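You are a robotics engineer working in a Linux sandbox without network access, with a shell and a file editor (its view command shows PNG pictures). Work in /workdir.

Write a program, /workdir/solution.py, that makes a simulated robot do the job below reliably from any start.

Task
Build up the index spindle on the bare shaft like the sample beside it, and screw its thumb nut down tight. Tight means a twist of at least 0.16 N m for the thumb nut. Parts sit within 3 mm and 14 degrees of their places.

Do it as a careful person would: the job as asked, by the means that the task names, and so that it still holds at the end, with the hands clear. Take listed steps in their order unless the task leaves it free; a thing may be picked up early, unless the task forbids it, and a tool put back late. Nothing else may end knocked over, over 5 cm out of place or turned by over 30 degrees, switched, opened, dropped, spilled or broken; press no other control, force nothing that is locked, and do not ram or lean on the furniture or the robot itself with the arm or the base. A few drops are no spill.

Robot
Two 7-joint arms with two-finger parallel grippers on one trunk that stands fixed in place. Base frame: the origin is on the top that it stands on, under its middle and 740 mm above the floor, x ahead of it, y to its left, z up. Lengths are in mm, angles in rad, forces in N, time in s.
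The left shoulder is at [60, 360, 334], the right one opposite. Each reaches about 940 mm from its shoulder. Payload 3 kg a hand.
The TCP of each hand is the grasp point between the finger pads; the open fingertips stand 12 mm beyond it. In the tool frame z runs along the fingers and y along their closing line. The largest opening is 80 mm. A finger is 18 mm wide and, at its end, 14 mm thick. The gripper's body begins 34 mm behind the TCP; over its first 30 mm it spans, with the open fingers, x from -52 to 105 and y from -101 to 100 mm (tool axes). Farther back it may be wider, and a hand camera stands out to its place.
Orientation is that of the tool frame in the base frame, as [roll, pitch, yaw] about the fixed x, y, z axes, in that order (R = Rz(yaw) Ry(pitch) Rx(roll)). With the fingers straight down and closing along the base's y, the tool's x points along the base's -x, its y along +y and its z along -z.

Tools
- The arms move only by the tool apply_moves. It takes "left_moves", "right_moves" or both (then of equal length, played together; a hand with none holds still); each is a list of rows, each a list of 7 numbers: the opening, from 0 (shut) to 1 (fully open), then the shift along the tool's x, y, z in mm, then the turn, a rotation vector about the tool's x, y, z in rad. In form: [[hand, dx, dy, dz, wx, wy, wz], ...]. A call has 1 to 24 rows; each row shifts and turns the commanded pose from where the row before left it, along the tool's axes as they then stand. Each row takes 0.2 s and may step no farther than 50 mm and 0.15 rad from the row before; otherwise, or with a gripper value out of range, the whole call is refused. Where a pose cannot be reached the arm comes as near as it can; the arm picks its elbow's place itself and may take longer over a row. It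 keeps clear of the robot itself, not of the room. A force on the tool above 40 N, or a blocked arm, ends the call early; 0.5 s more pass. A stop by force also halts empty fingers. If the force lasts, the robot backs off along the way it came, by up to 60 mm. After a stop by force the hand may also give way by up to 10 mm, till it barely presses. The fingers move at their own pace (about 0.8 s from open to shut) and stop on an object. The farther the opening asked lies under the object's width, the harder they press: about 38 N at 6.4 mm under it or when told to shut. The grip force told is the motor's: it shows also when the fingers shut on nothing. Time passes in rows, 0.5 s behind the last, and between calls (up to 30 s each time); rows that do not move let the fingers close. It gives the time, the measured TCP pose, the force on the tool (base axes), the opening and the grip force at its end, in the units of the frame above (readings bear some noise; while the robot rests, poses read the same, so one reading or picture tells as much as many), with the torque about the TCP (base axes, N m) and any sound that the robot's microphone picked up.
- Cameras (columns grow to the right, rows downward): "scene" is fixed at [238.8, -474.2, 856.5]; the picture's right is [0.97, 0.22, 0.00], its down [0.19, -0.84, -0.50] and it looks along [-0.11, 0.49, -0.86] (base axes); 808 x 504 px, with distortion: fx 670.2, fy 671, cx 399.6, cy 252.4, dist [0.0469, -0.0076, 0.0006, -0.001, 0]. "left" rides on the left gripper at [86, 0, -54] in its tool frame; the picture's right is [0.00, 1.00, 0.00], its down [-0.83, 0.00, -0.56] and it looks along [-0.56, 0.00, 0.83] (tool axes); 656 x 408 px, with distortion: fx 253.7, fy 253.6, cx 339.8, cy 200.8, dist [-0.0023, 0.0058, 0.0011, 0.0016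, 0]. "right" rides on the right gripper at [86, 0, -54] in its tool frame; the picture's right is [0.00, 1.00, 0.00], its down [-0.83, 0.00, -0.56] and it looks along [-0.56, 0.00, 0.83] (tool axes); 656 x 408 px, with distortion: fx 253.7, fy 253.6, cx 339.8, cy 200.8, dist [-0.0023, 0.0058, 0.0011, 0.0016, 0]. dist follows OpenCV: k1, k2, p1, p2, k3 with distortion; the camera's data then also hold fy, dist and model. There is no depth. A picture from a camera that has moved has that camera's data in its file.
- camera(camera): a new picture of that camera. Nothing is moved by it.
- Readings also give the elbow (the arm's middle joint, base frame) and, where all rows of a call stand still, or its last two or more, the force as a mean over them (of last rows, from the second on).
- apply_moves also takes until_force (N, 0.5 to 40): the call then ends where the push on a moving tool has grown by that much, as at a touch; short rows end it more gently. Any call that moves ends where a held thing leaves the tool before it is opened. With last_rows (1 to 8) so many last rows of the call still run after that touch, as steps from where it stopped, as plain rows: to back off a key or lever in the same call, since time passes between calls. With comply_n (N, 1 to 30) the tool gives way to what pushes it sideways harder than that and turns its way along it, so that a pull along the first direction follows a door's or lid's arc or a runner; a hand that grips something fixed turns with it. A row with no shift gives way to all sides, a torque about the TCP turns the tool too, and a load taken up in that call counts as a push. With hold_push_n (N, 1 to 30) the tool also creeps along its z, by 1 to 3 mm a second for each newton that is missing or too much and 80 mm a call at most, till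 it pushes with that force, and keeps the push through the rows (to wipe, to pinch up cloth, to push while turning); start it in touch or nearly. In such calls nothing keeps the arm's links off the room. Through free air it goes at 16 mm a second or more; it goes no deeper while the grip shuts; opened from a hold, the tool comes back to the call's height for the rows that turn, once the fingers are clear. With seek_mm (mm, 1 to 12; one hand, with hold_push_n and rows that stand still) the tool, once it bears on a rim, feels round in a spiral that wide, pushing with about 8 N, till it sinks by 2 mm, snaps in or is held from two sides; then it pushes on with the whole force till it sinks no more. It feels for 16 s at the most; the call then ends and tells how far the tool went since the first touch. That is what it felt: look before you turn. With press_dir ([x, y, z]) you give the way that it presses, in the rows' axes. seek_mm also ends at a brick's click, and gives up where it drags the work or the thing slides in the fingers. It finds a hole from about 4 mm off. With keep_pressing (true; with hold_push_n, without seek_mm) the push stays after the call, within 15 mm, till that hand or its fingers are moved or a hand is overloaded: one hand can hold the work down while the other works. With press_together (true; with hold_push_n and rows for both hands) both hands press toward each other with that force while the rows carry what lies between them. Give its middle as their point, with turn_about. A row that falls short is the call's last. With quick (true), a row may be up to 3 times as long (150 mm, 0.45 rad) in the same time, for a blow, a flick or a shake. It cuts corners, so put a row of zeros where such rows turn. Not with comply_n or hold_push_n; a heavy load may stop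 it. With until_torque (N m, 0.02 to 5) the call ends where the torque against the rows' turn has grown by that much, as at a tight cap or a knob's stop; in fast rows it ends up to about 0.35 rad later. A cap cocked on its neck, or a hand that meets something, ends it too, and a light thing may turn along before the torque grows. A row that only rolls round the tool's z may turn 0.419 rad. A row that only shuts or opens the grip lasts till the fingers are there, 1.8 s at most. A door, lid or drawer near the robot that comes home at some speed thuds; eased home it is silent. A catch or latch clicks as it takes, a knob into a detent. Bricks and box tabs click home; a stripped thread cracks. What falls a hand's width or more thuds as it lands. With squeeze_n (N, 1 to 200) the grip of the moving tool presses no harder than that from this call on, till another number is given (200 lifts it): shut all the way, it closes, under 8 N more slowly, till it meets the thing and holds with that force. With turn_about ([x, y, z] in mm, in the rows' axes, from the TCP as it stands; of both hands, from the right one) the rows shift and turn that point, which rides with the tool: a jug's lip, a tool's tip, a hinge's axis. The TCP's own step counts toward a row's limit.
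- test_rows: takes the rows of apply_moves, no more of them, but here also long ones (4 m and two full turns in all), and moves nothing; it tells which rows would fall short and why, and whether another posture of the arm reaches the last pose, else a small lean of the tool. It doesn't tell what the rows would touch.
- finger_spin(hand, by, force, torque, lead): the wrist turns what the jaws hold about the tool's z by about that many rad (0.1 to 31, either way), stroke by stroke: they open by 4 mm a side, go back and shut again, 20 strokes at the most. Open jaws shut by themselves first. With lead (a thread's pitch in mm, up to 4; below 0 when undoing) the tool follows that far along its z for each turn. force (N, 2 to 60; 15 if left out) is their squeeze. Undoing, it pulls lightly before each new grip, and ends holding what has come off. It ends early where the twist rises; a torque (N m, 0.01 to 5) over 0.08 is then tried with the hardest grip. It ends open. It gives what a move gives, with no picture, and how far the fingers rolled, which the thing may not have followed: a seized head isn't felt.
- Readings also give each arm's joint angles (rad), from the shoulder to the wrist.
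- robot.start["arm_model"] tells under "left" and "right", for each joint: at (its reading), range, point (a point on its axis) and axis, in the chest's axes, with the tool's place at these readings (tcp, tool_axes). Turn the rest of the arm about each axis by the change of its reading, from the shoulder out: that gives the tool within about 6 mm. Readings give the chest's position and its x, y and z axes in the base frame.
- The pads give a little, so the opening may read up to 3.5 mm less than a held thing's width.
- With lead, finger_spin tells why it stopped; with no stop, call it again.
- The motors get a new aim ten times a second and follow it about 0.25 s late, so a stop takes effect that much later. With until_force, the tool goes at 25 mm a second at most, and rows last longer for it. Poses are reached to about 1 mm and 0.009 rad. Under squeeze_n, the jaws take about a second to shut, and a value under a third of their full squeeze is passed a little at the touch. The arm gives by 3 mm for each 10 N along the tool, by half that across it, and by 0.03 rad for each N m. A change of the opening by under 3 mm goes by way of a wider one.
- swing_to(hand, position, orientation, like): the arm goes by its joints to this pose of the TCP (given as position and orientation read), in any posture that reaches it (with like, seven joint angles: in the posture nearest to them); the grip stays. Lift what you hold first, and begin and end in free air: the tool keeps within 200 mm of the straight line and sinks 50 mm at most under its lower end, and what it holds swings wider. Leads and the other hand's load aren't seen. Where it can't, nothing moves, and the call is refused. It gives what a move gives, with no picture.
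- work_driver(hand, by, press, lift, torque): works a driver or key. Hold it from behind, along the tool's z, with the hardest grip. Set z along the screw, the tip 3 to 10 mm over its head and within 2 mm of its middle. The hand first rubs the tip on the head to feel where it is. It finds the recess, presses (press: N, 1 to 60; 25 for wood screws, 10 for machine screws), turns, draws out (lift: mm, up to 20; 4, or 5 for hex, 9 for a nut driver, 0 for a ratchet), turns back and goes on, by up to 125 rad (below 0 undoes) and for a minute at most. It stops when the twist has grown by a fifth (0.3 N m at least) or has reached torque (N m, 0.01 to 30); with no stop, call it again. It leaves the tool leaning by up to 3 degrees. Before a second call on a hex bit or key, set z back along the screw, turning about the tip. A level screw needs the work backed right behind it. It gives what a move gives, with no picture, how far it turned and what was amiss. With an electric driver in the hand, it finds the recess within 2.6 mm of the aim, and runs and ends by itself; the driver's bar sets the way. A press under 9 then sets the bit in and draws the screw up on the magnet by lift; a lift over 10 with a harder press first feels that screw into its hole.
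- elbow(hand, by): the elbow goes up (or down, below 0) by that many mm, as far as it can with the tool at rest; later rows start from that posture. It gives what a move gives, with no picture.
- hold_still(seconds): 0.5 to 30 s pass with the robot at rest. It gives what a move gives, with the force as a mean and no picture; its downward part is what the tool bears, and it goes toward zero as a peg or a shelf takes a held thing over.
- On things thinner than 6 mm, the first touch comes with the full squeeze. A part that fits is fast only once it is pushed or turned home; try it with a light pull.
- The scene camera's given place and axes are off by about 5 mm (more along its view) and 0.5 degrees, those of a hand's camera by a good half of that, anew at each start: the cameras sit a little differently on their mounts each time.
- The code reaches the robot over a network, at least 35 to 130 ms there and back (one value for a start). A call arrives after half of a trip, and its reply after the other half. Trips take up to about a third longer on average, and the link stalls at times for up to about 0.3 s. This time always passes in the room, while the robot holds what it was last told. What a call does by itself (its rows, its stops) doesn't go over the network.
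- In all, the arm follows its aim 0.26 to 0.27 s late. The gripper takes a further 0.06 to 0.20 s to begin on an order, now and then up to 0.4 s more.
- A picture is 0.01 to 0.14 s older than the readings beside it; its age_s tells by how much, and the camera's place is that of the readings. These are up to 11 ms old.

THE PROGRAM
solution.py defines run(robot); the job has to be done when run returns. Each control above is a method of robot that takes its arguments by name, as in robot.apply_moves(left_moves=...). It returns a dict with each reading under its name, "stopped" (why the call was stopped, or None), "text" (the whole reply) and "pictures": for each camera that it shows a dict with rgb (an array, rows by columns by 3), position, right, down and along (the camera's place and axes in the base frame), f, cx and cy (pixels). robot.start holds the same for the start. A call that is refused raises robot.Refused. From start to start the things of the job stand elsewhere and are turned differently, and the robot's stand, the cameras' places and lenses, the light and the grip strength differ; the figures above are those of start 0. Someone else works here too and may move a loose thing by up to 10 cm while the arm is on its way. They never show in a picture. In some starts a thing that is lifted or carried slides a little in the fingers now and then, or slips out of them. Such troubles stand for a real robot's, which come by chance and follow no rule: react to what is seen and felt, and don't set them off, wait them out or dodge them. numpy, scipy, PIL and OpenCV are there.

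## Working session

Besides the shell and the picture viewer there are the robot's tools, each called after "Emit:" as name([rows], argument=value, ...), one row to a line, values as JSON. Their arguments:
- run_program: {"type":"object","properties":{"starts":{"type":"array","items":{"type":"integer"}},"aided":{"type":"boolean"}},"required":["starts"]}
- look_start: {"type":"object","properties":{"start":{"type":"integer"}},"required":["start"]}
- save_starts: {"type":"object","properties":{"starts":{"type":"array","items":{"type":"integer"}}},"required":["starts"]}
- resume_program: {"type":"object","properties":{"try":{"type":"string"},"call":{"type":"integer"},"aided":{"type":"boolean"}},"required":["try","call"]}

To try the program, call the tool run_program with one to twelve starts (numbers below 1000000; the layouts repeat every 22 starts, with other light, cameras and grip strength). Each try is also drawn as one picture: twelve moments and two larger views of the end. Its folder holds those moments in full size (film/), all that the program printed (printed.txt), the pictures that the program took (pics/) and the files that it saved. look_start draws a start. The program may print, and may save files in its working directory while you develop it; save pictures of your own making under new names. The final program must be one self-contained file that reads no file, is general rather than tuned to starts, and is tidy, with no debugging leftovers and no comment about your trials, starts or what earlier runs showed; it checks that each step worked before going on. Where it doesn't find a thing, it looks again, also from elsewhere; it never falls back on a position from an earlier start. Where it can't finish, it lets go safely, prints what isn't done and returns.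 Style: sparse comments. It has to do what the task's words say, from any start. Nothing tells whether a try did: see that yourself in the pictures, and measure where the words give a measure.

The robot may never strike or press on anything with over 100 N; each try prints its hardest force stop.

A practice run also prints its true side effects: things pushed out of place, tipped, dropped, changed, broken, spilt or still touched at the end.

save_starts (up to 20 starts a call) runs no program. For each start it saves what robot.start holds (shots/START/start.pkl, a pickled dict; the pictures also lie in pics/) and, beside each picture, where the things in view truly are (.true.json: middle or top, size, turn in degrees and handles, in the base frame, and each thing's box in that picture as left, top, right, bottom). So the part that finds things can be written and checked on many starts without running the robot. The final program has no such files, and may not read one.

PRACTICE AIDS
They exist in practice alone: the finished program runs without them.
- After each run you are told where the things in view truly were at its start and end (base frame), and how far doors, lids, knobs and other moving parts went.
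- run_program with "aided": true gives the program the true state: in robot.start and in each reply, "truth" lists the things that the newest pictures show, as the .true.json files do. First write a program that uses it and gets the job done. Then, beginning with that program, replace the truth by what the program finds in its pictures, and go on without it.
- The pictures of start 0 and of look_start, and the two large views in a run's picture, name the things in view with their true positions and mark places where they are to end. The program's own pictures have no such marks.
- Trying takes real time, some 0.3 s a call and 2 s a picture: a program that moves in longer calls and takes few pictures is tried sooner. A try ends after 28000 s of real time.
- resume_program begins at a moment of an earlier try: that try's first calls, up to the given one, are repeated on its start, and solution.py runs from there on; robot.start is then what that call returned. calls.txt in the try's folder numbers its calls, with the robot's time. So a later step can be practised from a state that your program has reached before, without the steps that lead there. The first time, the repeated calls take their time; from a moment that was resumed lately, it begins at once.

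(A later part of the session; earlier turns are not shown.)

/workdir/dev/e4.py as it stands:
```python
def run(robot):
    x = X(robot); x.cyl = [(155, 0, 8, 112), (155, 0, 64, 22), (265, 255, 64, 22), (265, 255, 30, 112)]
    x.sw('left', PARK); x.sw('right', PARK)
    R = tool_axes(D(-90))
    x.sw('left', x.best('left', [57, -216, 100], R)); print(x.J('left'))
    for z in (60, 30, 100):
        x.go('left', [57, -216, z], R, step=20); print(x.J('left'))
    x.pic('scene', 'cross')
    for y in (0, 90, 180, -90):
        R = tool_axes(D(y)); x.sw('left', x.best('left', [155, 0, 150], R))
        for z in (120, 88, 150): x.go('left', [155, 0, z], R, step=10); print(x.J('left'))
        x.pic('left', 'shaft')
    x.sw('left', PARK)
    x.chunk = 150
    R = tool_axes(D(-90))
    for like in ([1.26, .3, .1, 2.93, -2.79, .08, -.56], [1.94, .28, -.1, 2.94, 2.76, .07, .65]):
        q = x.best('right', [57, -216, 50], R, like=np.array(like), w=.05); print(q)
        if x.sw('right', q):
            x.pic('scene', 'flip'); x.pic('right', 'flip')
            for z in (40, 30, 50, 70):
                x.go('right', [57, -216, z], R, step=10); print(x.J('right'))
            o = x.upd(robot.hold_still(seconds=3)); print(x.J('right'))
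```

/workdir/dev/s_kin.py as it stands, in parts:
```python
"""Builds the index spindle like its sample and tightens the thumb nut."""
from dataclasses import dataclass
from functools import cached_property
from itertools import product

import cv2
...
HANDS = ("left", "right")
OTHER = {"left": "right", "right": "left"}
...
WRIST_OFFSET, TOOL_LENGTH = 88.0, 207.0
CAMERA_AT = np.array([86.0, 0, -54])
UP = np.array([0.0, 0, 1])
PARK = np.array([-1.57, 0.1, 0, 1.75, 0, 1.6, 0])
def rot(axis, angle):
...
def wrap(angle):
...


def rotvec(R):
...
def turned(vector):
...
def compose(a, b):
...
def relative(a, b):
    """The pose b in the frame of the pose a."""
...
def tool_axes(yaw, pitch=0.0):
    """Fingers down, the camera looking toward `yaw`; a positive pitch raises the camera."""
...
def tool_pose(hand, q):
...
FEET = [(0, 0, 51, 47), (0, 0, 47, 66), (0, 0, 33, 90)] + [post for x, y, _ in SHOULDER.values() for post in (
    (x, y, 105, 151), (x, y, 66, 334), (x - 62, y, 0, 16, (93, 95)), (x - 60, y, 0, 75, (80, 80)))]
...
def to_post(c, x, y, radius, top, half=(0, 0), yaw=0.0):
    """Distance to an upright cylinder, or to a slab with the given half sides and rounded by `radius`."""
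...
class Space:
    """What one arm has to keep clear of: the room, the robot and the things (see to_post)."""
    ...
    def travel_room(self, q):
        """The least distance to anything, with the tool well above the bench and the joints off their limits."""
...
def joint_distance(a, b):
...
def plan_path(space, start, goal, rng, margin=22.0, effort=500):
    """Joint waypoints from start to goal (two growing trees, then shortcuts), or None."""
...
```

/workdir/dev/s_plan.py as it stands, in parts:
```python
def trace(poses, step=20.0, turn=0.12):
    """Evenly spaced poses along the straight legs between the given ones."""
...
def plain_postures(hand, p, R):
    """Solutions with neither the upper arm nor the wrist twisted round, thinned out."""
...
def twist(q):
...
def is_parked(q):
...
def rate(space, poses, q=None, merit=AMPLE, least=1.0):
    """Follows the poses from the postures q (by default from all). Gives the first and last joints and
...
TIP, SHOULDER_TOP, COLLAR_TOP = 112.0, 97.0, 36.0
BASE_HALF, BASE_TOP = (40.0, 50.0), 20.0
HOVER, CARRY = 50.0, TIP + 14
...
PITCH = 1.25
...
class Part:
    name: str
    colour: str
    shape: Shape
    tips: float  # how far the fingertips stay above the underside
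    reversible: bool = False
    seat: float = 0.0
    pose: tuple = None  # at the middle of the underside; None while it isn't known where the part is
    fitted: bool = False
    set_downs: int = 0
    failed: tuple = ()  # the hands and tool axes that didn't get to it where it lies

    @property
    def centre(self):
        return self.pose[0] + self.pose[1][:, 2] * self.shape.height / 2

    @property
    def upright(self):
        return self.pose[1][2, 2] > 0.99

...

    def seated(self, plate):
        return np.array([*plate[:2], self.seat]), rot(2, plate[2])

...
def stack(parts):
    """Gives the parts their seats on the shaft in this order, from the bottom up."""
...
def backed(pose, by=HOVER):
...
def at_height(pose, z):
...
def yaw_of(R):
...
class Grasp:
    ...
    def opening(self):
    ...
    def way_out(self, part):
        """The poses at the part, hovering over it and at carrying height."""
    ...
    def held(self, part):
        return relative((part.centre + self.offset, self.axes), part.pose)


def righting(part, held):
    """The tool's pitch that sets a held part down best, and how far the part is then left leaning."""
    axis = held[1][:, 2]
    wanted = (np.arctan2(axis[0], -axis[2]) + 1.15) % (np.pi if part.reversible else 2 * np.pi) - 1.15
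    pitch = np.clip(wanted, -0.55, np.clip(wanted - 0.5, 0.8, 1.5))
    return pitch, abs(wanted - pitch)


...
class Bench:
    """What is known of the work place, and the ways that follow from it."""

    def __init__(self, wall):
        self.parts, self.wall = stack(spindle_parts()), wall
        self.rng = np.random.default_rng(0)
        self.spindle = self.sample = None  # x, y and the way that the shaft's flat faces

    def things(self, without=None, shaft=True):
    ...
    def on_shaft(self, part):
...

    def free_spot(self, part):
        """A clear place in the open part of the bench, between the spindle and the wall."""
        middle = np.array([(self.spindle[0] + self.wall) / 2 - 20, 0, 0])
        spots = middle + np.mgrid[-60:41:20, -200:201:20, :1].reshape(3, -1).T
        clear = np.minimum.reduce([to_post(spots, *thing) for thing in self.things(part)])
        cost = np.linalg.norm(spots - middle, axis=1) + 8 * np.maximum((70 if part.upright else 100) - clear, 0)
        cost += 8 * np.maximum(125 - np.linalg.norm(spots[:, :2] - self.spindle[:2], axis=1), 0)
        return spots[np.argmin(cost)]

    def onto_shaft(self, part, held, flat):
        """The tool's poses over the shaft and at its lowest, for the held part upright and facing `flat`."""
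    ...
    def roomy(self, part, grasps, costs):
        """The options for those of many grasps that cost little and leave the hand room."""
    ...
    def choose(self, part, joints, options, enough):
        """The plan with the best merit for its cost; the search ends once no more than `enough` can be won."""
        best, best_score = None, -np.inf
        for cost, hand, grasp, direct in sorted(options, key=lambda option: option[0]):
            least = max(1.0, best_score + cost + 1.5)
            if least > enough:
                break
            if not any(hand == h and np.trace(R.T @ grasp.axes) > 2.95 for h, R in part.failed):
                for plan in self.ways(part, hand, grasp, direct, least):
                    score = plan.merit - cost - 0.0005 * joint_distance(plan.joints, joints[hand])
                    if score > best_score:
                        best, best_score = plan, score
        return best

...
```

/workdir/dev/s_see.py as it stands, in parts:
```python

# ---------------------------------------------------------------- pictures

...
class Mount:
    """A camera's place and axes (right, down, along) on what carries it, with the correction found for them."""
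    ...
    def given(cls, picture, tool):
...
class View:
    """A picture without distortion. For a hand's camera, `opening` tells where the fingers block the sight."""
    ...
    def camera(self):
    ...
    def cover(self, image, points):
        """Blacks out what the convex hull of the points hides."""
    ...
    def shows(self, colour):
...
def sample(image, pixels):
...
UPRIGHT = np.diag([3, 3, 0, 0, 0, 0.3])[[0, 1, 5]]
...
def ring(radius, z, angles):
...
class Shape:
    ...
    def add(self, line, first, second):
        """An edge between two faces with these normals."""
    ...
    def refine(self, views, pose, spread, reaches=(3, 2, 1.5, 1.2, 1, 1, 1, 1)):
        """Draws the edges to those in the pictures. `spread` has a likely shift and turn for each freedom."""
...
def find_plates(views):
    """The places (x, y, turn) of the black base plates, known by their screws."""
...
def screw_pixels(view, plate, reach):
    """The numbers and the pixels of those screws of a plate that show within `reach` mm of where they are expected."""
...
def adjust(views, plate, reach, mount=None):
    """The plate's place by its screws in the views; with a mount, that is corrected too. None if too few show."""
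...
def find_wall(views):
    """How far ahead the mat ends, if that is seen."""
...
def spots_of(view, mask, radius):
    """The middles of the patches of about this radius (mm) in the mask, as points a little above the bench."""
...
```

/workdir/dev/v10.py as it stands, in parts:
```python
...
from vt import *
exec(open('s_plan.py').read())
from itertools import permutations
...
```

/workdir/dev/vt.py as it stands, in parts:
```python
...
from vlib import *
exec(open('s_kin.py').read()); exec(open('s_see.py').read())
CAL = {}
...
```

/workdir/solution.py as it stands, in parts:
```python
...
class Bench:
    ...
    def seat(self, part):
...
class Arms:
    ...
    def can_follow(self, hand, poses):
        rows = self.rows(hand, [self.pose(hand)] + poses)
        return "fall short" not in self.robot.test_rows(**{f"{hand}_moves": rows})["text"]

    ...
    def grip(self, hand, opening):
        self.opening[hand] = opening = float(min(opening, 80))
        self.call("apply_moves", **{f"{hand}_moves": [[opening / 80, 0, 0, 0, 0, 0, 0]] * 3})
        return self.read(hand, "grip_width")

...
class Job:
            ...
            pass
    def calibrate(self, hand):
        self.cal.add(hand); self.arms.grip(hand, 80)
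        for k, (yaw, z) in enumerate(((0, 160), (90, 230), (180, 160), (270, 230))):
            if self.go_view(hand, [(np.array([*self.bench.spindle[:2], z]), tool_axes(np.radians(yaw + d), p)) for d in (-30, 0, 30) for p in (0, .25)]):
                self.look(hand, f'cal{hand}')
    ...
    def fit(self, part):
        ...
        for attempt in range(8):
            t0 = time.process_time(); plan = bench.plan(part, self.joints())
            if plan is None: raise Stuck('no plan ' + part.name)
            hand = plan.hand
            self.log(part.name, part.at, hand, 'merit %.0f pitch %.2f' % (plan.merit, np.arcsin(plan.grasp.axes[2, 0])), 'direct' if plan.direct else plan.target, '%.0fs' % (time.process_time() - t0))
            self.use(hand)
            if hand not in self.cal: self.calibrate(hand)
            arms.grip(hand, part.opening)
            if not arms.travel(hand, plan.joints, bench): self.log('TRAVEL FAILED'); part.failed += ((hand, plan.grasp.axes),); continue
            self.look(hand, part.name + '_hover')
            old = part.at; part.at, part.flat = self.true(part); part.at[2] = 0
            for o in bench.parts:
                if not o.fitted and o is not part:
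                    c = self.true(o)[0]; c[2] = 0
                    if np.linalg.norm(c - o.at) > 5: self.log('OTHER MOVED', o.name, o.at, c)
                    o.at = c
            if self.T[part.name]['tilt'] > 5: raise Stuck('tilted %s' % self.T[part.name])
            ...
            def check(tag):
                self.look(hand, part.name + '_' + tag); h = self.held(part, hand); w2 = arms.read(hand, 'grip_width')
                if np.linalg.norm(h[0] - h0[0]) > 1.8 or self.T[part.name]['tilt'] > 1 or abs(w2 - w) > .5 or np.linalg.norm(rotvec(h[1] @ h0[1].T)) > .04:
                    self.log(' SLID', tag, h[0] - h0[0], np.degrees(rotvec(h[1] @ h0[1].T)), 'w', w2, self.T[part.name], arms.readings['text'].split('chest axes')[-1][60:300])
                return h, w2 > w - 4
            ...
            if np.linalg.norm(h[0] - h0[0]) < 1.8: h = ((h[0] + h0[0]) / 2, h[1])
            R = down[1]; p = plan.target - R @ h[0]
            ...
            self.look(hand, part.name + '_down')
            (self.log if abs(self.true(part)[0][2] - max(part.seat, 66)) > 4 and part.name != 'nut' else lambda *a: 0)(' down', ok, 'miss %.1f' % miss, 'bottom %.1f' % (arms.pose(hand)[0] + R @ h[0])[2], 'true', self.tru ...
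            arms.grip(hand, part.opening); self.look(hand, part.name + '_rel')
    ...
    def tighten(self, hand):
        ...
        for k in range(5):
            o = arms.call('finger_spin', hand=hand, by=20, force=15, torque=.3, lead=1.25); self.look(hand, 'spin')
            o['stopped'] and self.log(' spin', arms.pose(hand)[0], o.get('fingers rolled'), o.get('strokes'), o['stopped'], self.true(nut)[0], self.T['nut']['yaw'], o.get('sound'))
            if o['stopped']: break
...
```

View /tmp/a.png

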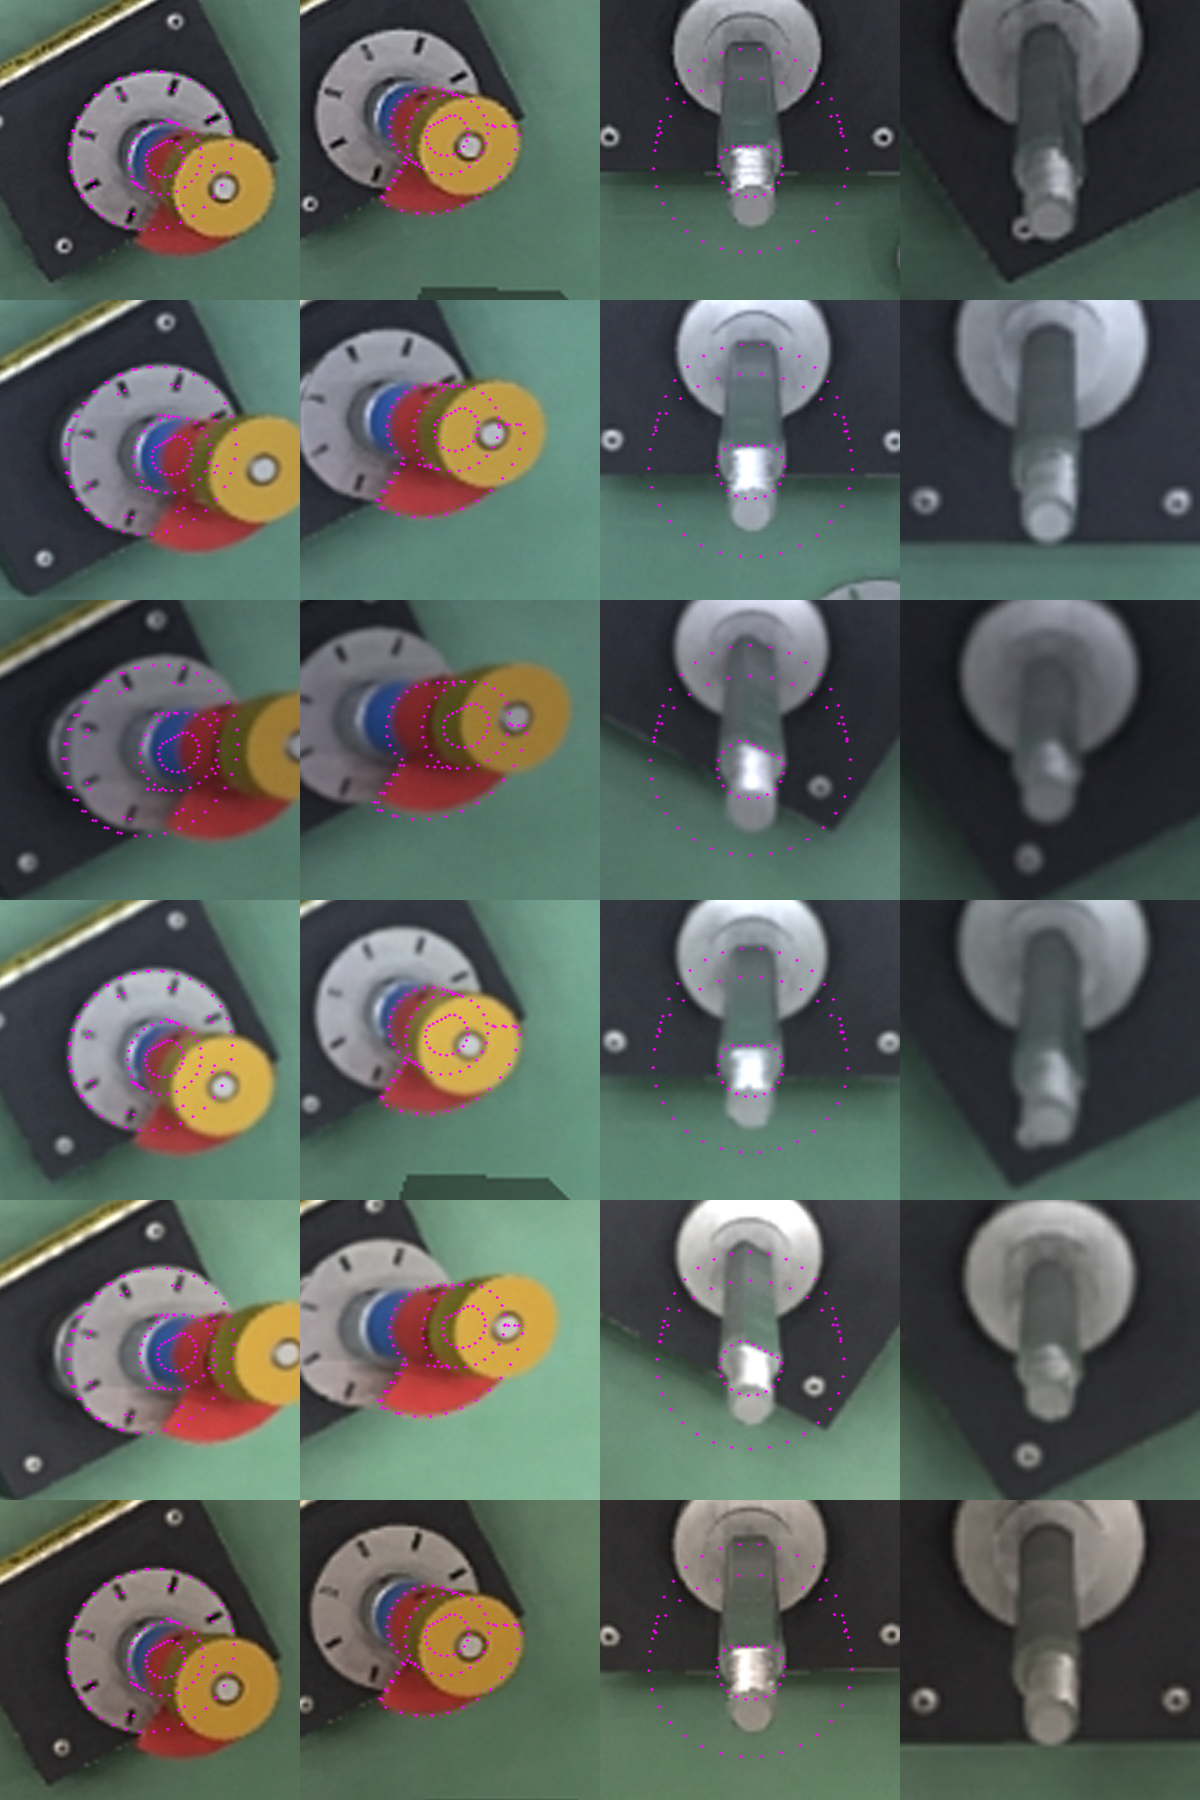

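```bash
cd /workdir/dev
cat > s_eye.py <<'EOF'


# ---------------------------------------------------------------- looking

CLEAR = 0.58
AROUND = np.radians(np.arange(0, 360, 30))


def viewing_poses(x, y, distance, pitch, yaws=AROUND):
    """Tool poses from which the hand's camera looks at a point of the bench."""
    return [((x, y, 0) - R @ (CAMERA_AT + distance * CAMERA_ALONG), R) for R in (tool_axes(yaw, pitch) for yaw in yaws)]


def colour_share(part, view, pose):
    pixels = view.pixels(part.cloud(pose))[None]
    return sample(view.shows(part.colour), pixels).sum() / (sample(view.free, pixels).sum() + 5)


def fit_of(part, views, pose, blur=0):
    return part.shape.score(views, pose[0][None], pose[1][None], blur)[0]


class Eyes:
    """Takes pictures with the hands' cameras and enters what they show in the model of the bench."""

    def __init__(self, arms, bench):
        self.arms, self.bench, self.mounts, self.calibrated = arms, bench, {}, set()

    def look(self, hand):
        self.arms.call("hold_still", seconds=0.5)
        picture, tool = self.arms.robot.camera(camera=hand)["pictures"][hand], self.arms.pose(hand)
        mount = self.mounts.setdefault(hand, Mount.given(picture, tool))
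        return View(picture, mount, tool, self.arms.read(hand, "grip_width"))

    def look_from(self, hand, *choices):
        """A view from one pose of each choice that the hand gets to."""
        self.arms.make_way(hand)
        return [self.look(hand) for poses in choices if self.arms.visit(hand, poses)]

    def survey(self):
        """Finds the wall, the spindle, the sample and the parts in plain sight."""
        bench, views = self.bench, [self.look(hand) for hand in HANDS]
        bench.wall = find_wall(views) or bench.wall
        for hand, pitch in (("right", 0.45), ("left", 0.25), ("right", 0.1)):
            views = self.look_from(hand, *(viewing_poses(210, y, 340, pitch) for y in (-170, 0, 190)))
            plates = find_plates(views) if views else []
            if len(plates) == 2:
                break
        else:
            raise Stuck("the spindle and its sample weren't found")
        bench.spindle, bench.sample = sorted(plates, key=lambda plate: sum(
            colour_share(part, view, part.seated(plate)) for part in bench.parts if part.colour != "grey" for view in views))
        views += self.look_from(hand, viewing_poses(*bench.sample[:2], 260, 0.2))
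        views += self.calibrate(hand, views)
        bench.wall = find_wall(views) or bench.wall
        self.read_sample(views)
        for part in bench.parts:
            self.notice(part, views)

    def calibrate(self, hand, earlier=()):
        """Looks at the spindle's screws from all sides, which corrects both its place and the camera's mount."""
        views = []
        self.arms.grip(hand, 80)
        for first in (0.0, 0.8, 0.4):
            views += self.look_from(hand, *([((*self.bench.spindle[:2], 0) + z * UP, tool_axes(first + n * np.pi / 2 + aside, pitch))
                                             for aside in (-0.5, 0, 0.5) for pitch in (0, 0.25)]
                                            for n, z in enumerate((150, 260, 150, 260))))
            place = adjust([*earlier, *views], self.bench.spindle, 9, self.mounts[hand])
            if place is not None:
                self.bench.spindle = place
                self.calibrated.add(hand)
                return views
        raise Stuck("the screws of the spindle's base weren't seen well enough")

    def read_sample(self, views):
        """Puts the parts in the order in which they sit on the sample."""
        bench, (*sleeves, nut) = self.bench, self.bench.parts
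        place = adjust(views, bench.sample, 7)
        bench.sample = bench.sample if place is None else place

        def likeness(order):
            poses = [(part, part.seated(bench.sample)) for part in stack(order)]
            return sum(fit_of(part, views, pose, 1) + 50 * sum(colour_share(part, view, pose) for view in views) for part, pose in poses)

        bench.parts = stack([*max(permutations(sleeves), key=likeness), nut])

    def check_spindle(self, view):
        """Corrects the spindle's place; false if its screws don't show there."""
        for reach in (4, 12):
            place = adjust([view], self.bench.spindle, reach)
            if place is not None:
                self.bench.spindle = place
                return True
        return False

    def spots(self, part, view):
        mask = view.shows(part.colour) | view.free * (view.rgb.min(2) > 235)
        for cloud in self.bench.fixtures():
            view.cover(mask, cloud)
        return [spot for spot in spots_of(view, mask, part.shape.size) if spot[0] < self.bench.wall]

    def rested(self, part, view, pose):
        """The pose moved along the line of sight till the part rests on what is under it."""
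        at, R = pose
        if abs(R[2, 2]) > 0.985:
            R = turned(np.cross(R[:, 2], np.sign(R[2, 2]) * UP)) @ R
        if part.reversible and R[2, 2] < 0:
            at, R = at + R[:, 2] * part.shape.height, R @ rot(0, np.pi)
        cloud, eye = part.cloud((at, R)), view.camera()[0]
        lowest = cloud[np.argmin(cloud[:, 2])]
        level = min(self.bench.levels(cloud.mean(0)), key=lambda z: abs(z - lowest[2]))
        return part.shape.refine([view], (at + (eye - at) * (level - lowest[2]) / (eye[2] - at[2]), R), UPRIGHT, (2, 1.5) + (1,) * 5)

    def recognise(self, part, view, spot, tipped):
        """How clearly the part shows round the spot, and its pose."""
        search = partial(part.shape.search, [view], spot, self.bench.levels(spot), self.bench.rng)
        pose = search(False)
        if tipped:
            other = self.rested(part, view, search(True))
            pose = other if other[1][2, 2] < 0.99 and fit_of(part, [view], other) > 1.05 * fit_of(part, [view], pose) else pose
        likely = self.bench.has_room(part, pose) and colour_share(part, view, pose) > 0.15
        return likely * part.shape.clearness([view], pose), pose

    def notice(self, part, views, tipped=False):
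        """Enters the part's pose if it lies loose in one of the views, upright or (with `tipped`) in any way."""
        clearness, pose = max((self.recognise(part, view, spot, tipped) for view in views for spot in self.spots(part, view)),
                              key=lambda found: found[0], default=(0, None))
        if clearness > CLEAR:
            part.put(pose)
        return clearness > CLEAR

    def notice_on_shaft(self, part, view):
        """Enters the part's pose if it shows on the shaft, on its seat or above it."""
        (x, y, flat), turns = self.bench.spindle, np.arange(0, 2 * np.pi, 0.2) if part.shape.keyed else [0.0]
        z, turn = np.array(list(product(np.arange(part.seat - 3, TIP + 1), turns))).T
        spread = np.diag([0.4, 0.4, 2, 0.01, 0.01, 0.1])
        pose = part.shape.best([view], (x, y, 0) + np.outer(z, UP), rot(2, flat + turn), spread, 1, 4)
        seen = part.shape.clearness([view], pose) > 0.4 and colour_share(part, view, pose) > 0.3 and pose[0][2] > part.seat - 4
        if seen:
            part.put(pose)
        return seen

    def find(self, part, hand):
        """Looks for a part, first near the hand and then all over the bench."""
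        bench, here = self.bench, self.arms.pose(hand)[0][:2]
        targets = sorted(product((40, 180, 320), (-270, -90, 90, 270)), key=lambda target: np.linalg.norm(target - here))
        stations = [(here, 280, 0.45), (bench.spindle[:2], 230, 0.0)] + [(target, 260, 0.45) for target in targets]
        stations += [(target, 220, 0.0) for target in targets]
        for target, distance, pitch in stations:
            for looking in (hand, OTHER[hand]):
                views = self.look_from(looking, viewing_poses(*target, distance, pitch))
                if views:
                    hand = looking
                    break
            if any(self.notice(part, [view], True) or self.notice_on_shaft(part, view) for view in views):
                return
        raise Stuck(f"the {part.name} wasn't found")

    def in_hand(self, part, view, held):
        """How the part sits in the fingers by now: as before, unless it has clearly slid."""
        R, before = view.tool[1], compose(view.tool, held)
        spread = np.array([[*4 * UP, 0, 0, 0], [*0.6 * R[:, 0], 0, 0, 0], [0, 0, 0, *0.06 * R[:, 1]], [0, 0, 0, *0.04 * before[1][:, 2]]])
        now = part.shape.refine([view], before, spread, (4, 3, 3, 2, 2, 1.5, 1.2, 1, 1, 1, 1))
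        change = np.linalg.norm(now[0] - before[0]) + 30 * np.linalg.norm(now[1][:, 2] - before[1][:, 2])
        return relative(view.tool, now) if change > 2 and fit_of(part, [view], now) > fit_of(part, [view], before) + 15 else held
EOF
cat > s_job.py <<'EOF'


# ---------------------------------------------------------------- the job

TORQUE = 0.25
NUDGES = ([(0, 0, 0), (0, 0, 0.09), (0, 0, -0.09)] + [(0.9 * np.cos(a), 0.9 * np.sin(a), 0) for a in np.arange(6) * 2.1 + 0.26 * np.arange(6) ** 2]
          + [(0, 0, 0.2), (0, 0, -0.2)] + [(1.8 * np.cos(a), 1.8 * np.sin(a), 0) for a in np.arange(8) * 3 * np.pi / 4])


class Slipped(Exception):
    """The part has left the fingers."""


class Job:
    def __init__(self, robot):
        self.bench = Bench(wall=max(robot.start[f"{hand}_position"][0] for hand in HANDS) + 30)
        self.arms = Arms(robot, self.bench)
        self.eyes = Eyes(self.arms, self.bench)
        self.tight = False

    def build(self):
        self.eyes.survey()
        for part in self.bench.parts:
            self.fit(part)
        self.tighten(self.bench.parts[-1])

    def fit(self, part):
        """Brings a part onto the shaft, whatever happens to it on the way."""
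        for _ in range(16):
            if part.pose is None:
                self.eyes.find(part, self.arms.hand)
            if self.bench.is_home(part):
                part.fitted = True
                return
            plan = self.approach(part)
            held = plan and self.take(part, plan)
            if held:
                try:
                    self.deliver(part, plan, held)
                except Slipped:
                    self.let_go(plan.hand, plan.grasp.opening)
                    part.pose = None
        raise Stuck(f"the {part.name} didn't get onto the shaft")

    def approach(self, part):
        """Brings a hand over the part. Gives the plan that suits what is seen from there, if there is one."""
        arms, bench, eyes = self.arms, self.bench, self.eyes
        plan = bench.plan(part, {hand: arms.joints(hand) for hand in HANDS})
        if plan is None:
            if not part.failed and part.doubted:
                raise Stuck(f"the {part.name} lies where neither hand can take it")
            part.pose, part.failed, part.doubted = None, (), True
            return None
        hand, before = plan.hand, part.pose
        if hand not in eyes.calibrated:
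            eyes.calibrate(hand)
        arms.make_way(hand)
        arms.grip(hand, plan.grasp.opening)
        if not arms.travel(hand, plan.joints):
            return part.rule_out(plan)
        view = eyes.look(hand)
        for other in bench.parts:
            if other is not part and not other.fitted:
                eyes.notice(other, [view])
        if not (eyes.notice_on_shaft(part, view) if bench.on_shaft(part) else eyes.notice(part, [view], True)):
            part.rule_out(plan)
            part.pose = None
            return None
        grasp = plan.grasp.following(part, before)
        ways = bench.ways(part, hand, grasp, plan.direct, np.clip(plan.merit - 4, 1, 10), arms.joints(hand)[None]) if grasp else ()
        return max(ways, key=lambda way: way.merit, default=None)

    def take(self, part, plan):
        """Grips the part. Gives its pose in the tool's frame, or None with the hand back above it."""
        arms, hand, grasp = self.arms, plan.hand, plan.grasp
        at, hover, up = grasp.way_out(part)
        if not arms.can_follow(hand, [hover, at, hover, up, plan.over, plan.down]):
            return part.rule_out(plan)
        if arms.move(hand, hover) and arms.settle(hand, (0.6 * at[0] + 0.4 * hover[0], at[1])) and arms.move(hand, at, 4, until_force=8):
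            if abs(arms.grip(hand, 0) + 1.3 - grasp.width) < 3:
                view = self.eyes.look(hand)
                pose = part.shape.refine([view], part.pose, 0.5 * UPRIGHT)
                at, R = relative(view.tool, pose)
                return at - (0, (at + R[:, 2] * part.shape.height / 2)[1], 0), R
            arms.grip(hand, grasp.opening)
        arms.move(hand, hover)
        return part.rule_out(plan)

    def carry(self, hand, pose, step=20.0, **options):
        """A move with a part in the hand."""
        width = self.arms.read(hand, "grip_width")
        arrived = self.arms.move(hand, pose, step, **options)
        if "left the tool" in (self.arms.readings["stopped"] or "") or self.arms.read(hand, "grip_width") < min(width - 5, 15):
            raise Slipped
        return arrived

    def deliver(self, part, plan, held):
        """Takes the gripped part to its goal, or else back to where it was."""
        hand, start = plan.hand, plan.grasp.way_out(part)
        way, passed = [*start[1:], plan.over], start[:1]
        while way and self.carry(hand, way[0]):
            passed.append(way.pop(0))
        if not way:
            view = self.eyes.look(hand)
            held = self.eyes.in_hand(part, view, held)
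            if not plan.direct:
                part.set_downs += 1
                return self.set_down(part, plan, held, plan.down)
            self.eyes.check_spindle(view)
            if self.thread(part, hand, held):
                self.let_go(hand, plan.grasp.opening)
                view = self.eyes.look(hand)
                self.eyes.check_spindle(view)
                part.pose = None
                return self.eyes.notice_on_shaft(part, view)
        for pose in passed[:0:-1]:
            self.carry(hand, pose)
        self.set_down(part, plan, held, start[0])
        part.rule_out(plan)

    def set_down(self, part, plan, held, down):
        arms, hand = self.arms, plan.hand
        self.carry(hand, at_height(down, down[0][2] + 12), until_force=10)
        self.carry(hand, at_height(down, down[0][2] - 1.5), 2, until_force=4)
        part.put(compose(arms.pose(hand), held))
        arms.grip(hand, plan.grasp.opening)
        arms.move(hand, backed(arms.pose(hand)), 15)
        if not self.eyes.notice(part, [self.eyes.look(hand)], True):
            part.pose = None

    def thread(self, part, hand, held):
        """Lowers the held part over the shaft, feeling round where it catches; false if it doesn't go on."""
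        arms = self.arms
        axis = compose(arms.pose(hand), held)[1][:, 0]
        flat = self.bench.spindle[2] if part.shape.keyed else np.arctan2(axis[1], axis[0])
        engaged, caught = TIP - 4 if part.seat > SHOULDER_TOP else SHOULDER_TOP - 5, TIP + 2
        for *shift, turn in NUDGES:
            if turn and not part.shape.keyed:
                continue
            over, down = ((p + (*shift, 0), R) for p, R in self.bench.onto_shaft(part, held, flat + turn))
            hang = over[0][2] - CARRY
            self.carry(hand, at_height(arms.pose(hand), caught + 3 + hang))
            arms.settle(hand, at_height(over, caught + 3 + hang))
            self.carry(hand, at_height(over, engaged - 4 + hang), 2, until_force=7)
            caught = compose(arms.pose(hand), held)[0][2]
            if caught < engaged:
                if part.seat < engaged - 4 < SHOULDER_TOP:
                    self.carry(hand, at_height(arms.pose(hand), down[0][2]), 3, until_force=7)
                return True
        self.carry(hand, at_height(arms.pose(hand), over[0][2]), 8)
        return False

    def let_go(self, hand, opening):
        """Opens the hand and takes it up clear of the shaft."""
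        self.arms.grip(hand, opening)
        clear = backed(self.arms.pose(hand), 20)
        self.arms.move(hand, clear, 10)
        self.arms.move(hand, at_height(clear, max(clear[0][2], TIP + 45)))

    def tighten(self, nut):
        """Spins the nut down its thread till the twist is reached with the nut on its seat."""
        arms, bench = self.arms, self.bench
        for _ in range(4):
            hand, at = self.reach_nut(nut)
            for _ in range(4):
                stopped = arms.call("finger_spin", hand=hand, by=15, force=15, torque=TORQUE, lead=PITCH)["stopped"]
                if stopped:
                    break
            self.let_go(hand, 45)
            view = self.eyes.look(hand)
            self.eyes.check_spindle(view)
            if not self.eyes.notice_on_shaft(nut, view):
                nut.pose, nut.fitted = None, False
                self.fit(nut)
            elif "torque asked" in (stopped or "") and nut.pose[0][2] < nut.seat + 2:
                self.tight = True
                return
        raise Stuck("the thumb nut didn't come tight")

    def reach_nut(self, nut):
        """Puts an open hand round the nut, upright and with room to roll."""
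        arms = self.arms
        for hand in (arms.hand, OTHER[arms.hand]) * 2:
            if hand not in self.eyes.calibrated:
                self.eyes.calibrate(hand)
            spot = np.array([*self.bench.spindle[:2], nut.pose[0][2] + 15])
            q = self.bench.spinning_posture(hand, spot, arms.joints(hand))
            arms.make_way(hand)
            arms.grip(hand, 45)
            if q is not None and arms.travel(hand, q):
                at = spot, tool_axes(yaw_of(arms.pose(hand)[1]))
                if arms.settle(hand, backed(at, 15)) and arms.move(hand, at, 4, until_force=8) and arms.settle(hand, at):
                    return hand, at
                self.let_go(hand, 45)
        raise Stuck("no hand got round the thumb nut")

    def withdraw(self):
        """Sets down what may still be held and leaves the hand open, well above the work."""
        arms, hand = self.arms, self.arms.hand
        if arms.opening[hand] == 0 and arms.read(hand, "grip_width") > 5:
            arms.move(hand, at_height(arms.pose(hand), 15), 5, until_force=5)
        self.let_go(hand, max(arms.opening[hand], arms.read(hand, "grip_width") + 16 * (arms.opening[hand] == 0)))
        arms.move(hand, at_height(arms.pose(hand), max(arms.pose(hand)[0][2], 220)))


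def run(robot):
    job = Job(robot)
    try:
        job.build()
    except (Stuck, robot.Refused) as trouble:
        print(f"Stopped: {trouble}.")
    with suppress(robot.Refused):
        job.withdraw()
    undone = [f"the {part.name} isn't on the shaft" for part in job.bench.parts if not part.fitted]
    undone += ["the thumb nut isn't tight"] * (not job.tight)
    print(f"Not done: {', '.join(undone)}." if undone else "The spindle is built and its thumb nut is tight.")
EOF
cat > s_arm.py <<'EOF'


# ---------------------------------------------------------------- moving

class Stuck(Exception):
    """The job can't go on."""


class Arms:
    """The robot's controls and its latest readings."""

    def __init__(self, robot, bench):
        self.robot, self.bench, self.readings = robot, bench, dict(robot.start)
        self.opening = {hand: 80.0 for hand in HANDS}
        self.hand = "right"  # the one at work

    def call(self, control, **arguments):
        reply = getattr(self.robot, control)(**arguments)
        self.readings.update(reply)
        return reply

    def read(self, hand, name):
        return np.array(self.readings[f"{hand}_{name}"], float)

    def joints(self, hand):
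        return self.read(hand, "joint angles")

    def pose(self, hand):
        return self.read(hand, "position"), Rotation.from_euler("xyz", self.read(hand, "orientation")).as_matrix()

    def miss(self, hand, pose):
        p, R = self.pose(hand)
        return np.linalg.norm(p - pose[0]) + 50 * np.linalg.norm(rotvec(R.T @ pose[1]))

    def rows(self, hand, poses):
        return [[self.opening[hand] / 80, *(A.T @ (b - a)).tolist(), *rotvec(A.T @ B).tolist()]
                for (a, A), (b, B) in zip(poses, poses[1:])]

    def can_follow(self, hand, poses):
        rows = self.rows(hand, [self.pose(hand)] + poses)
        return "fall short" not in self.robot.test_rows(**{f"{hand}_moves": rows})["text"]

    def move(self, hand, pose, step=25.0, **options):
        """Goes straight to the pose; false if it was stopped or fell short."""
        rows = self.rows(hand, trace([self.pose(hand), pose], step))
        for n in range(0, len(rows), 24):
            if self.call("apply_moves", **{f"{hand}_moves": rows[n:n + 24]}, **options)["stopped"]:
                return False
        return self.miss(hand, pose) < 6

    def settle(self, hand, pose):
        """Goes to the pose and takes out what is left of the error."""
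        for _ in range(3):
            if self.miss(hand, pose) > 0.4 and not self.move(hand, pose, 15.0):
                return False
        return True

    def grip(self, hand, opening):
        self.opening[hand] = opening = float(min(opening, 80))
        self.call("apply_moves", **{f"{hand}_moves": [[opening / 80, 0, 0, 0, 0, 0, 0]] * 3})
        return self.read(hand, "grip_width")

    def swing(self, space, q):
        hand = space.hand
        p, R = tool_pose(hand, q)
        try:
            stopped = self.call("swing_to", hand=hand, position=p.tolist(), like=q.tolist(),
                                orientation=Rotation.from_matrix(R).as_euler("xyz").tolist())["stopped"]
        except self.robot.Refused:
            free = rate(space, [self.pose(hand), (p, R)], self.joints(hand)[None])[2][0] > 0
            stopped = not (free and self.move(hand, (p, R)))
        return not stopped and joint_distance(self.joints(hand), q) < 130

    def space(self, hand):
        return Space(hand, self.joints(OTHER[hand]), self.bench.wall, self.bench.things(), self.opening[hand])

    def travel(self, hand, goal):
        """Brings an empty hand to a posture, round everything that is known."""
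        space = self.space(hand)
        for stride in (500, 250, 250, 120):
            path = plan_path(space, self.joints(hand), goal, self.bench.rng)
            if path and all(self.swing(space, q) for a, b in zip(path, path[1:])
                            for q in np.linspace(a, b, int(joint_distance(a, b) / stride) + 2)[1:]):
                return True
        return False

    def make_way(self, hand):
        """Parks the other arm, so that this one can work."""
        if not (is_parked(self.joints(OTHER[hand])) or self.travel(OTHER[hand], PARK)):
            raise Stuck(f"the {OTHER[hand]} arm didn't get out of the way")
        self.hand = hand

    def visit(self, hand, poses):
        """Brings an empty hand to that one of the poses which is near and roomy."""
        q = np.concatenate([plain_postures(hand, *pose) for pose in poses])
        room = self.bench.space(hand, self.opening[hand]).travel_room(q) if len(q) else np.empty(0)
        order = np.argsort(500 * twist(q) + joint_distance(q, self.joints(hand)) - 30 * np.minimum(room, 30))
        order = order[room[order] > 10]
        if len(order):
            self.make_way(hand)
        return any(self.travel(hand, q[k]) for k in order[:16:15])
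EOF
python - <<'EOF'
s = open('s_kin.py').read()
s = s.replace("from dataclasses import dataclass\nfrom functools import cached_property\nfrom itertools import product\n", "from contextlib import suppress\nfrom dataclasses import dataclass\nfrom functools import cached_property, partial\nfrom itertools import permutations, product\n")
s = s.replace("CAMERA_AT = np.array([86.0, 0, -54])", "CAMERA_AT, CAMERA_ALONG = np.array([86.0, 0, -54]), np.array([-0.56, 0, 0.83])")
open('s_kin.py', 'w').write(s)
s = open('s_eye.py').read()
s = s.replace("        self.arms.make_way(hand)\n        return [self.look", "        return [self.look")
open('s_eye.py', 'w').write(s)
s = open('s_plan.py').read()
s = s.replace('''    failed: tuple = ()  # the hands and tool axes that didn't get to it where it lies
''', '''    failed: tuple = ()  # the places, hands and tool axes with which it couldn't be taken
    doubted: bool = False
''')
s = s.replace('''    def seated(self, plate):''', '''    def put(self, pose):
        self.pose = pose

    def rule_out(self, plan):
        self.failed += ((self.centre, plan.hand, plan.grasp.axes),)

    def has_failed(self, hand, grasp):
        return any(hand == h and np.trace(R.T @ grasp.axes) > 2.9 and np.linalg.norm(at - self.centre) < 10 for at, h, R in self.failed)

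    def seated(self, plate):''')
s = s.replace("if not any(hand == h and np.trace(R.T @ grasp.axes) > 2.95 for h, R in part.failed):", "if not part.has_failed(hand, grasp):")
s = s.replace('''        return relative((part.centre + self.offset, self.axes), part.pose)
''', '''        return relative((part.centre + self.offset, self.axes), part.pose)

    def following(self, part, before):
        """This grasp for a part that was thought to lie at another pose; None if the two differ much."""
        old, new = before[1][:, 2], part.pose[1][:, 2]
        shift = np.linalg.norm(part.centre - before[0] - old * part.shape.height / 2)
        new = new * (np.sign(old @ new) if part.reversible else 1)
        tilt = turned(np.cross(old, new))
        return Grasp(tilt @ self.axes, tilt @ self.offset, self.width, self.slant) if shift < 15 and old @ new > 0.98 else None
''')
s = s.replace('''    def free_spot(self, part):''', '''    def is_home(self, part):
        """Whether the part is on its seat; the nut only has to rest on its thread."""
        top = TIP - 3 if part.seat > SHOULDER_TOP else part.seat + 2.5
        return self.on_shaft(part) and part.upright and part.seat - 4 < part.pose[0][2] < top

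    def levels(self, spot):
        """The heights on which a part may rest round this spot."""
        return [0.0] + [BASE_TOP for x, y, yaw in (self.spindle, self.sample) if to_post(spot, x, y, 0, TIP, BASE_HALF, yaw) < 15]

    def has_room(self, part, pose):
        """Whether a loose part could lie at this pose."""
        cloud = part.cloud(pose)
        solids = FEET[:1] + [post for x, y, yaw in (self.spindle, self.sample)
                             for post in ((x, y, 0, BASE_TOP, BASE_HALF, yaw), (x, y, 18, COLLAR_TOP))]
        borne = cloud[:, 2].min() < 5 or len(self.levels(cloud.mean(0))) > 1
        return borne and cloud[:, 0].max() < self.wall + 12 and min(to_post(cloud, *solid).min() for solid in solids) > -6

    def fixtures(self):
        """Point clouds of what isn't loose but has the colours of the parts."""
        drums = [(0, 0, 53, 0, 66)] + [(*plate[:2], *size) for plate in (self.spindle, self.sample)
                                       for size in ((20, BASE_TOP, COLLAR_TOP), (8, COLLAR_TOP, TIP))]
        angles = np.arange(12) * np.pi / 6
        clouds = [np.vstack([ring(r, z, angles) for z in heights]) + (x, y, 0) for x, y, r, *heights in drums]
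        return clouds + [part.cloud(part.seated(plate)) for part in self.parts for plate in [self.sample] + [self.spindle] * part.fitted]

    def free_spot(self, part):''')
s += '''
    def spinning_posture(self, hand, spot, joints):
        """Joints for hovering over the nut from which the hand can go down round it and roll both ways, or None."""
        space, best, best_score = self.space(hand, 45, self.parts[-1], shaft=False), None, -np.inf
        for yaw in yaw_of(tool_pose(hand, joints)[1]) + np.arange(12) * np.pi / 6:
            poses = [(spot + z * UP, tool_axes(yaw + roll)) for z, roll in ((35, 0), (0, 0), (0, -1.2), (0, 0), (0, 1.2))]
            first, _, merit = rate(space, poses)
            score = merit - 0.003 * joint_distance(first, joints)
            if len(score) and score.max() > best_score:
                best, best_score = first[np.argmax(score)], score.max()
        return best
'''
open('s_plan.py', 'w').write(s)
EOF
cat > d_log.py <<'EOF'


# ================= dev logging (not in the final program)
import pickle, time, traceback, sys
np.set_printoptions(suppress=True, precision=1, linewidth=200)
DEV = dict(T={}, n=0, job=None, tag='', seen=set(), trace=[])
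def log(*a): print('%.0f' % DEV['job'].arms.readings['time_s'], *a)
def note(*a): DEV['trace'].append(' '.join(map(str, ('%.1f' % DEV['job'].arms.readings['time_s'],) + a))); open('trace.txt', 'a').write(DEV['trace'][-1] + '\n')
def truth(part):
    t = DEV['T'].get(part.name.split()[-1])
    if not t: return None
    c = np.array(t['centre'], float); a = np.radians(t['yaw'] - 90)
    if t['tilt'] < 8:
        if part.name == 'flag': c[:2] += 8 * np.array([np.cos(a), np.sin(a)])
        c[2] -= round(part.shape.height) / 2
    return c, a, t['tilt']
def versus(part, pose):
    t = truth(part)
    if pose is None: return 'None' + ('' if t is None else ' true %s t%d' % (t[0], t[2]))
    s = '%s t%.0f y%.0f' % (pose[0], np.degrees(np.arccos(np.clip(pose[1][2, 2], -1, 1))), np.degrees(np.arctan2(pose[1][1, 0], pose[1][0, 0])))
    return s if t is None else s + ' err %s y%.0f T%d' % (pose[0] - t[0], part.shape.keyed * np.degrees(wrap(np.arctan2(pose[1][1, 0], pose[1][0, 0]) - t[1])), t[2])
def patch(cls, name):
    def deco(f):
        old = getattr(cls, name); setattr(cls, name, lambda self, *a, **k: f(lambda: old(self, *a, **k), self, *a, **k))
    return deco
class Spy:
    def __init__(self, robot): self.r, self.start, self.Refused = robot, robot.start, robot.Refused
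    def __getattr__(self, name):
        def f(**k):
            try: o = getattr(self.r, name)(**k)
            except self.r.Refused as e: note('REFUSED', name, str(e)[:300]); raise
            for t in o.get('truth', []): DEV['T'][t['name'].split()[-1]] = t
            if name == 'camera': DEV['pic'] = o['pictures'][k['camera']]; DEV['seen'] = {t['name'].split()[-1] for t in o.get('truth', [])}
            if name == 'test_rows' and 'fall short' in o['text']: note('TEST', o['text'][-400:])
            if o.get('stopped') or o.get('sound'): note(name, 'stopped:', o.get('stopped'), 'sound:', o.get('sound'))
            return o
        return f
@patch(Eyes, 'look')
def _(go, self, hand):
    v = go(); p = dict(DEV['pic']); p['rgb'] = cv2.imencode('.png', p['rgb'])[1]; b = self.bench
    f = sys._getframe(); names = []
    while f: names.append(f.f_code.co_name); f = f.f_back
    tag = next(n for n in names[1:] if n in ('calibrate', 'survey', 'find', 'approach', 'take', 'set_down', 'deliver', 'tighten', 'experiment'))
    pickle.dump(dict(pic=p, cam=hand, T=dict(DEV['T']), seen=DEV['seen'], mount=(v.mount.position, v.mount.axes, v.mount.error), spindle=b.spindle, sample=b.sample, wall=b.wall, part=DEV['tag'],
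                     parts={q.name: (q.pose, q.fitted) for q in b.parts}, st={k: x for k, x in self.arms.readings.items() if k not in ('pictures', 'arm_model')}), open('p%03d_%s_%s.pkl' % (DEV['n'], DEV['tag'], tag), 'wb'))
    note('look', DEV['n'], tag, hand, v.tool[0]); DEV['n'] += 1
    return v
@patch(Eyes, 'survey')
def _(go, self):
    go(); b = self.bench; log('survey', b.spindle[:2], '%.1f' % np.degrees(b.spindle[2]), b.sample[:2], b.wall, ''.join(p.name[0] for p in b.parts), 'missing', [p.name for p in b.parts if p.pose is None])
    for p in b.parts: note(' ', p.name, versus(p, p.pose))
@patch(Eyes, 'calibrate')
def _(go, self, hand, *a):
    r = go(); note('cal', hand, len(r), self.bench.spindle[:2].round(2).tolist(), self.mounts[hand].error * [1, 1, 1, 1e3, 1e3, 1e3]); return r
@patch(Eyes, 'recognise')
def _(go, self, part, view, spot, tipped):
    r = go()
    if tipped: note('   rec', part.name, '%.2f' % r[0], versus(part, r[1]))
    return r
@patch(Eyes, 'notice')
def _(go, self, part, views, tipped=False):
    old = part.pose; r = go()
    if tipped: note('  notice', part.name, r, versus(part, part.pose))
    if r and old and np.linalg.norm(old[0] - part.pose[0]) > 10 and (tipped or DEV['tag']): log(' moved', part.name, old[0], versus(part, part.pose))
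    return r
@patch(Eyes, 'notice_on_shaft')
def _(go, self, part, view):
    r = go(); note('  on shaft', part.name, r, versus(part, part.pose), '%.2f' % part.shape.clearness([view], part.pose) if r else '')
    if r and not self.bench.is_home(part): log(' HIGH', versus(part, part.pose))
    return r
@patch(Eyes, 'check_spindle')
def _(go, self, view):
    r = go(); b = self.bench.spindle; note('  spindle', r, len(screw_pixels(view, b, 3)), b[:2].round(2).tolist(), '%.1f' % np.degrees(b[2]), DEV['T'].get('base', {}).get('centre'), DEV['T'].get('base', {}).get('yaw')); return r
@patch(Eyes, 'find')
def _(go, self, part, hand):
    n = DEV['n']
    try: go()
    finally: log(' FIND', part.name, DEV['n'] - n, 'views', versus(part, part.pose))
@patch(Eyes, 'in_hand')
def _(go, self, part, view, held):
    r = go(); note('  in hand', versus(part, compose(view.tool, r)))
    if r is not held: log(' slid', r[0] - held[0], versus(part, compose(view.tool, r)))
    return r
@patch(Bench, 'plan')
def _(go, self, part, joints):
    t = time.process_time(); p = go()
    note('plan', part.name, versus(part, part.pose), p and '%s m%.0f p%.2f %s' % (p.hand, p.merit, np.arcsin(p.grasp.axes[2, 0]), 'direct' if p.direct else 'stage'), '%.0fs' % (time.process_time() - t))
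    if p is None: log(' NO PLAN', versus(part, part.pose))
    return p
@patch(Part, 'rule_out')
def _(go, self, plan):
    f = sys._getframe(2); log(' RULED OUT', self.name, f.f_code.co_name, f.f_lineno, DEV['job'].arms.readings['stopped']); return go()
@patch(Arms, 'travel')
def _(go, self, hand, goal):
    r = go()
    if not r: log(' TRAVEL FAILED', hand, self.joints(hand).round(2).tolist(), goal.round(2).tolist())
    return r
@patch(Job, 'fit')
def _(go, self, part):
    DEV['tag'] = part.name.split()[-1]; go(); log('FITTED', part.name, versus(part, part.pose))
@patch(Job, 'take')
def _(go, self, part, plan):
    r = go(); a = self.arms; note(' take', r and versus(part, compose(a.pose(plan.hand), r)), 'w', a.read(plan.hand, 'grip_width')); return r
@patch(Job, 'carry')
def _(go, self, hand, pose, step=20., **k):
    try: r = go()
    except Slipped: log(' SLIPPED at', self.arms.pose(hand)[0], self.arms.read(hand, 'grip_width')); raise
    if k or not r: note('   carry', r, k, self.arms.pose(hand)[0], 'short', self.arms.pose(hand)[0] - pose[0], 'F', self.arms.read(hand, 'ft_force'), self.arms.read(hand, 'torque').round(2).tolist())
    DEV['tries'] = DEV.get('tries', 0) + (step == 2)
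    return r
@patch(Job, 'thread')
def _(go, self, part, hand, held):
    DEV['tries'] = 0; r = go()
    if DEV['tries'] > 1 or not r: log(' thread', part.name, r, 'tries', DEV['tries'])
    return r
@patch(Job, 'set_down')
def _(go, self, part, plan, held, down):
    was = part.upright; go(); (note if was and part.pose and part.upright else log)(' set down', part.name, versus(part, part.pose))
@patch(Arms, 'call')
def _(go, self, control, **k):
    o = go()
    if control == 'finger_spin': note(' spin', self.pose(k['hand'])[0], o.get('fingers rolled'), o.get('strokes'), self.joints(k['hand']).round(2).tolist(), self.read(k['hand'], 'torque').round(3).tolist(), o['text'].split('chest axes')[-1][70:400].replace('\n', ' | '))
    return o
@patch(Job, 'tighten')
def _(go, self, nut):
    go(); log('TIGHT', versus(nut, nut.pose))
@patch(Job, '__init__')
def _(go, self, robot):
    go(); DEV['job'] = self
plain_run = run
def run(robot):
    try: plain_run(Spy(robot))
    except Exception: traceback.print_exc(file=sys.stdout)
EOF
cat > build.sh <<'EOF'
#!/bin/bash
# build.sh [extra files]: no argument = final program
cd /workdir/dev; cat s_kin.py s_see.py s_plan.py s_arm.py s_eye.py s_job.py "$@" > ../solution.py; python -c "import ast;ast.parse(open('../solution.py').read())"; wc -l ../solution.py
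EOF
chmod +x build.sh; ./build.sh d_log.py
```

```text
1600 ../solution.py
```

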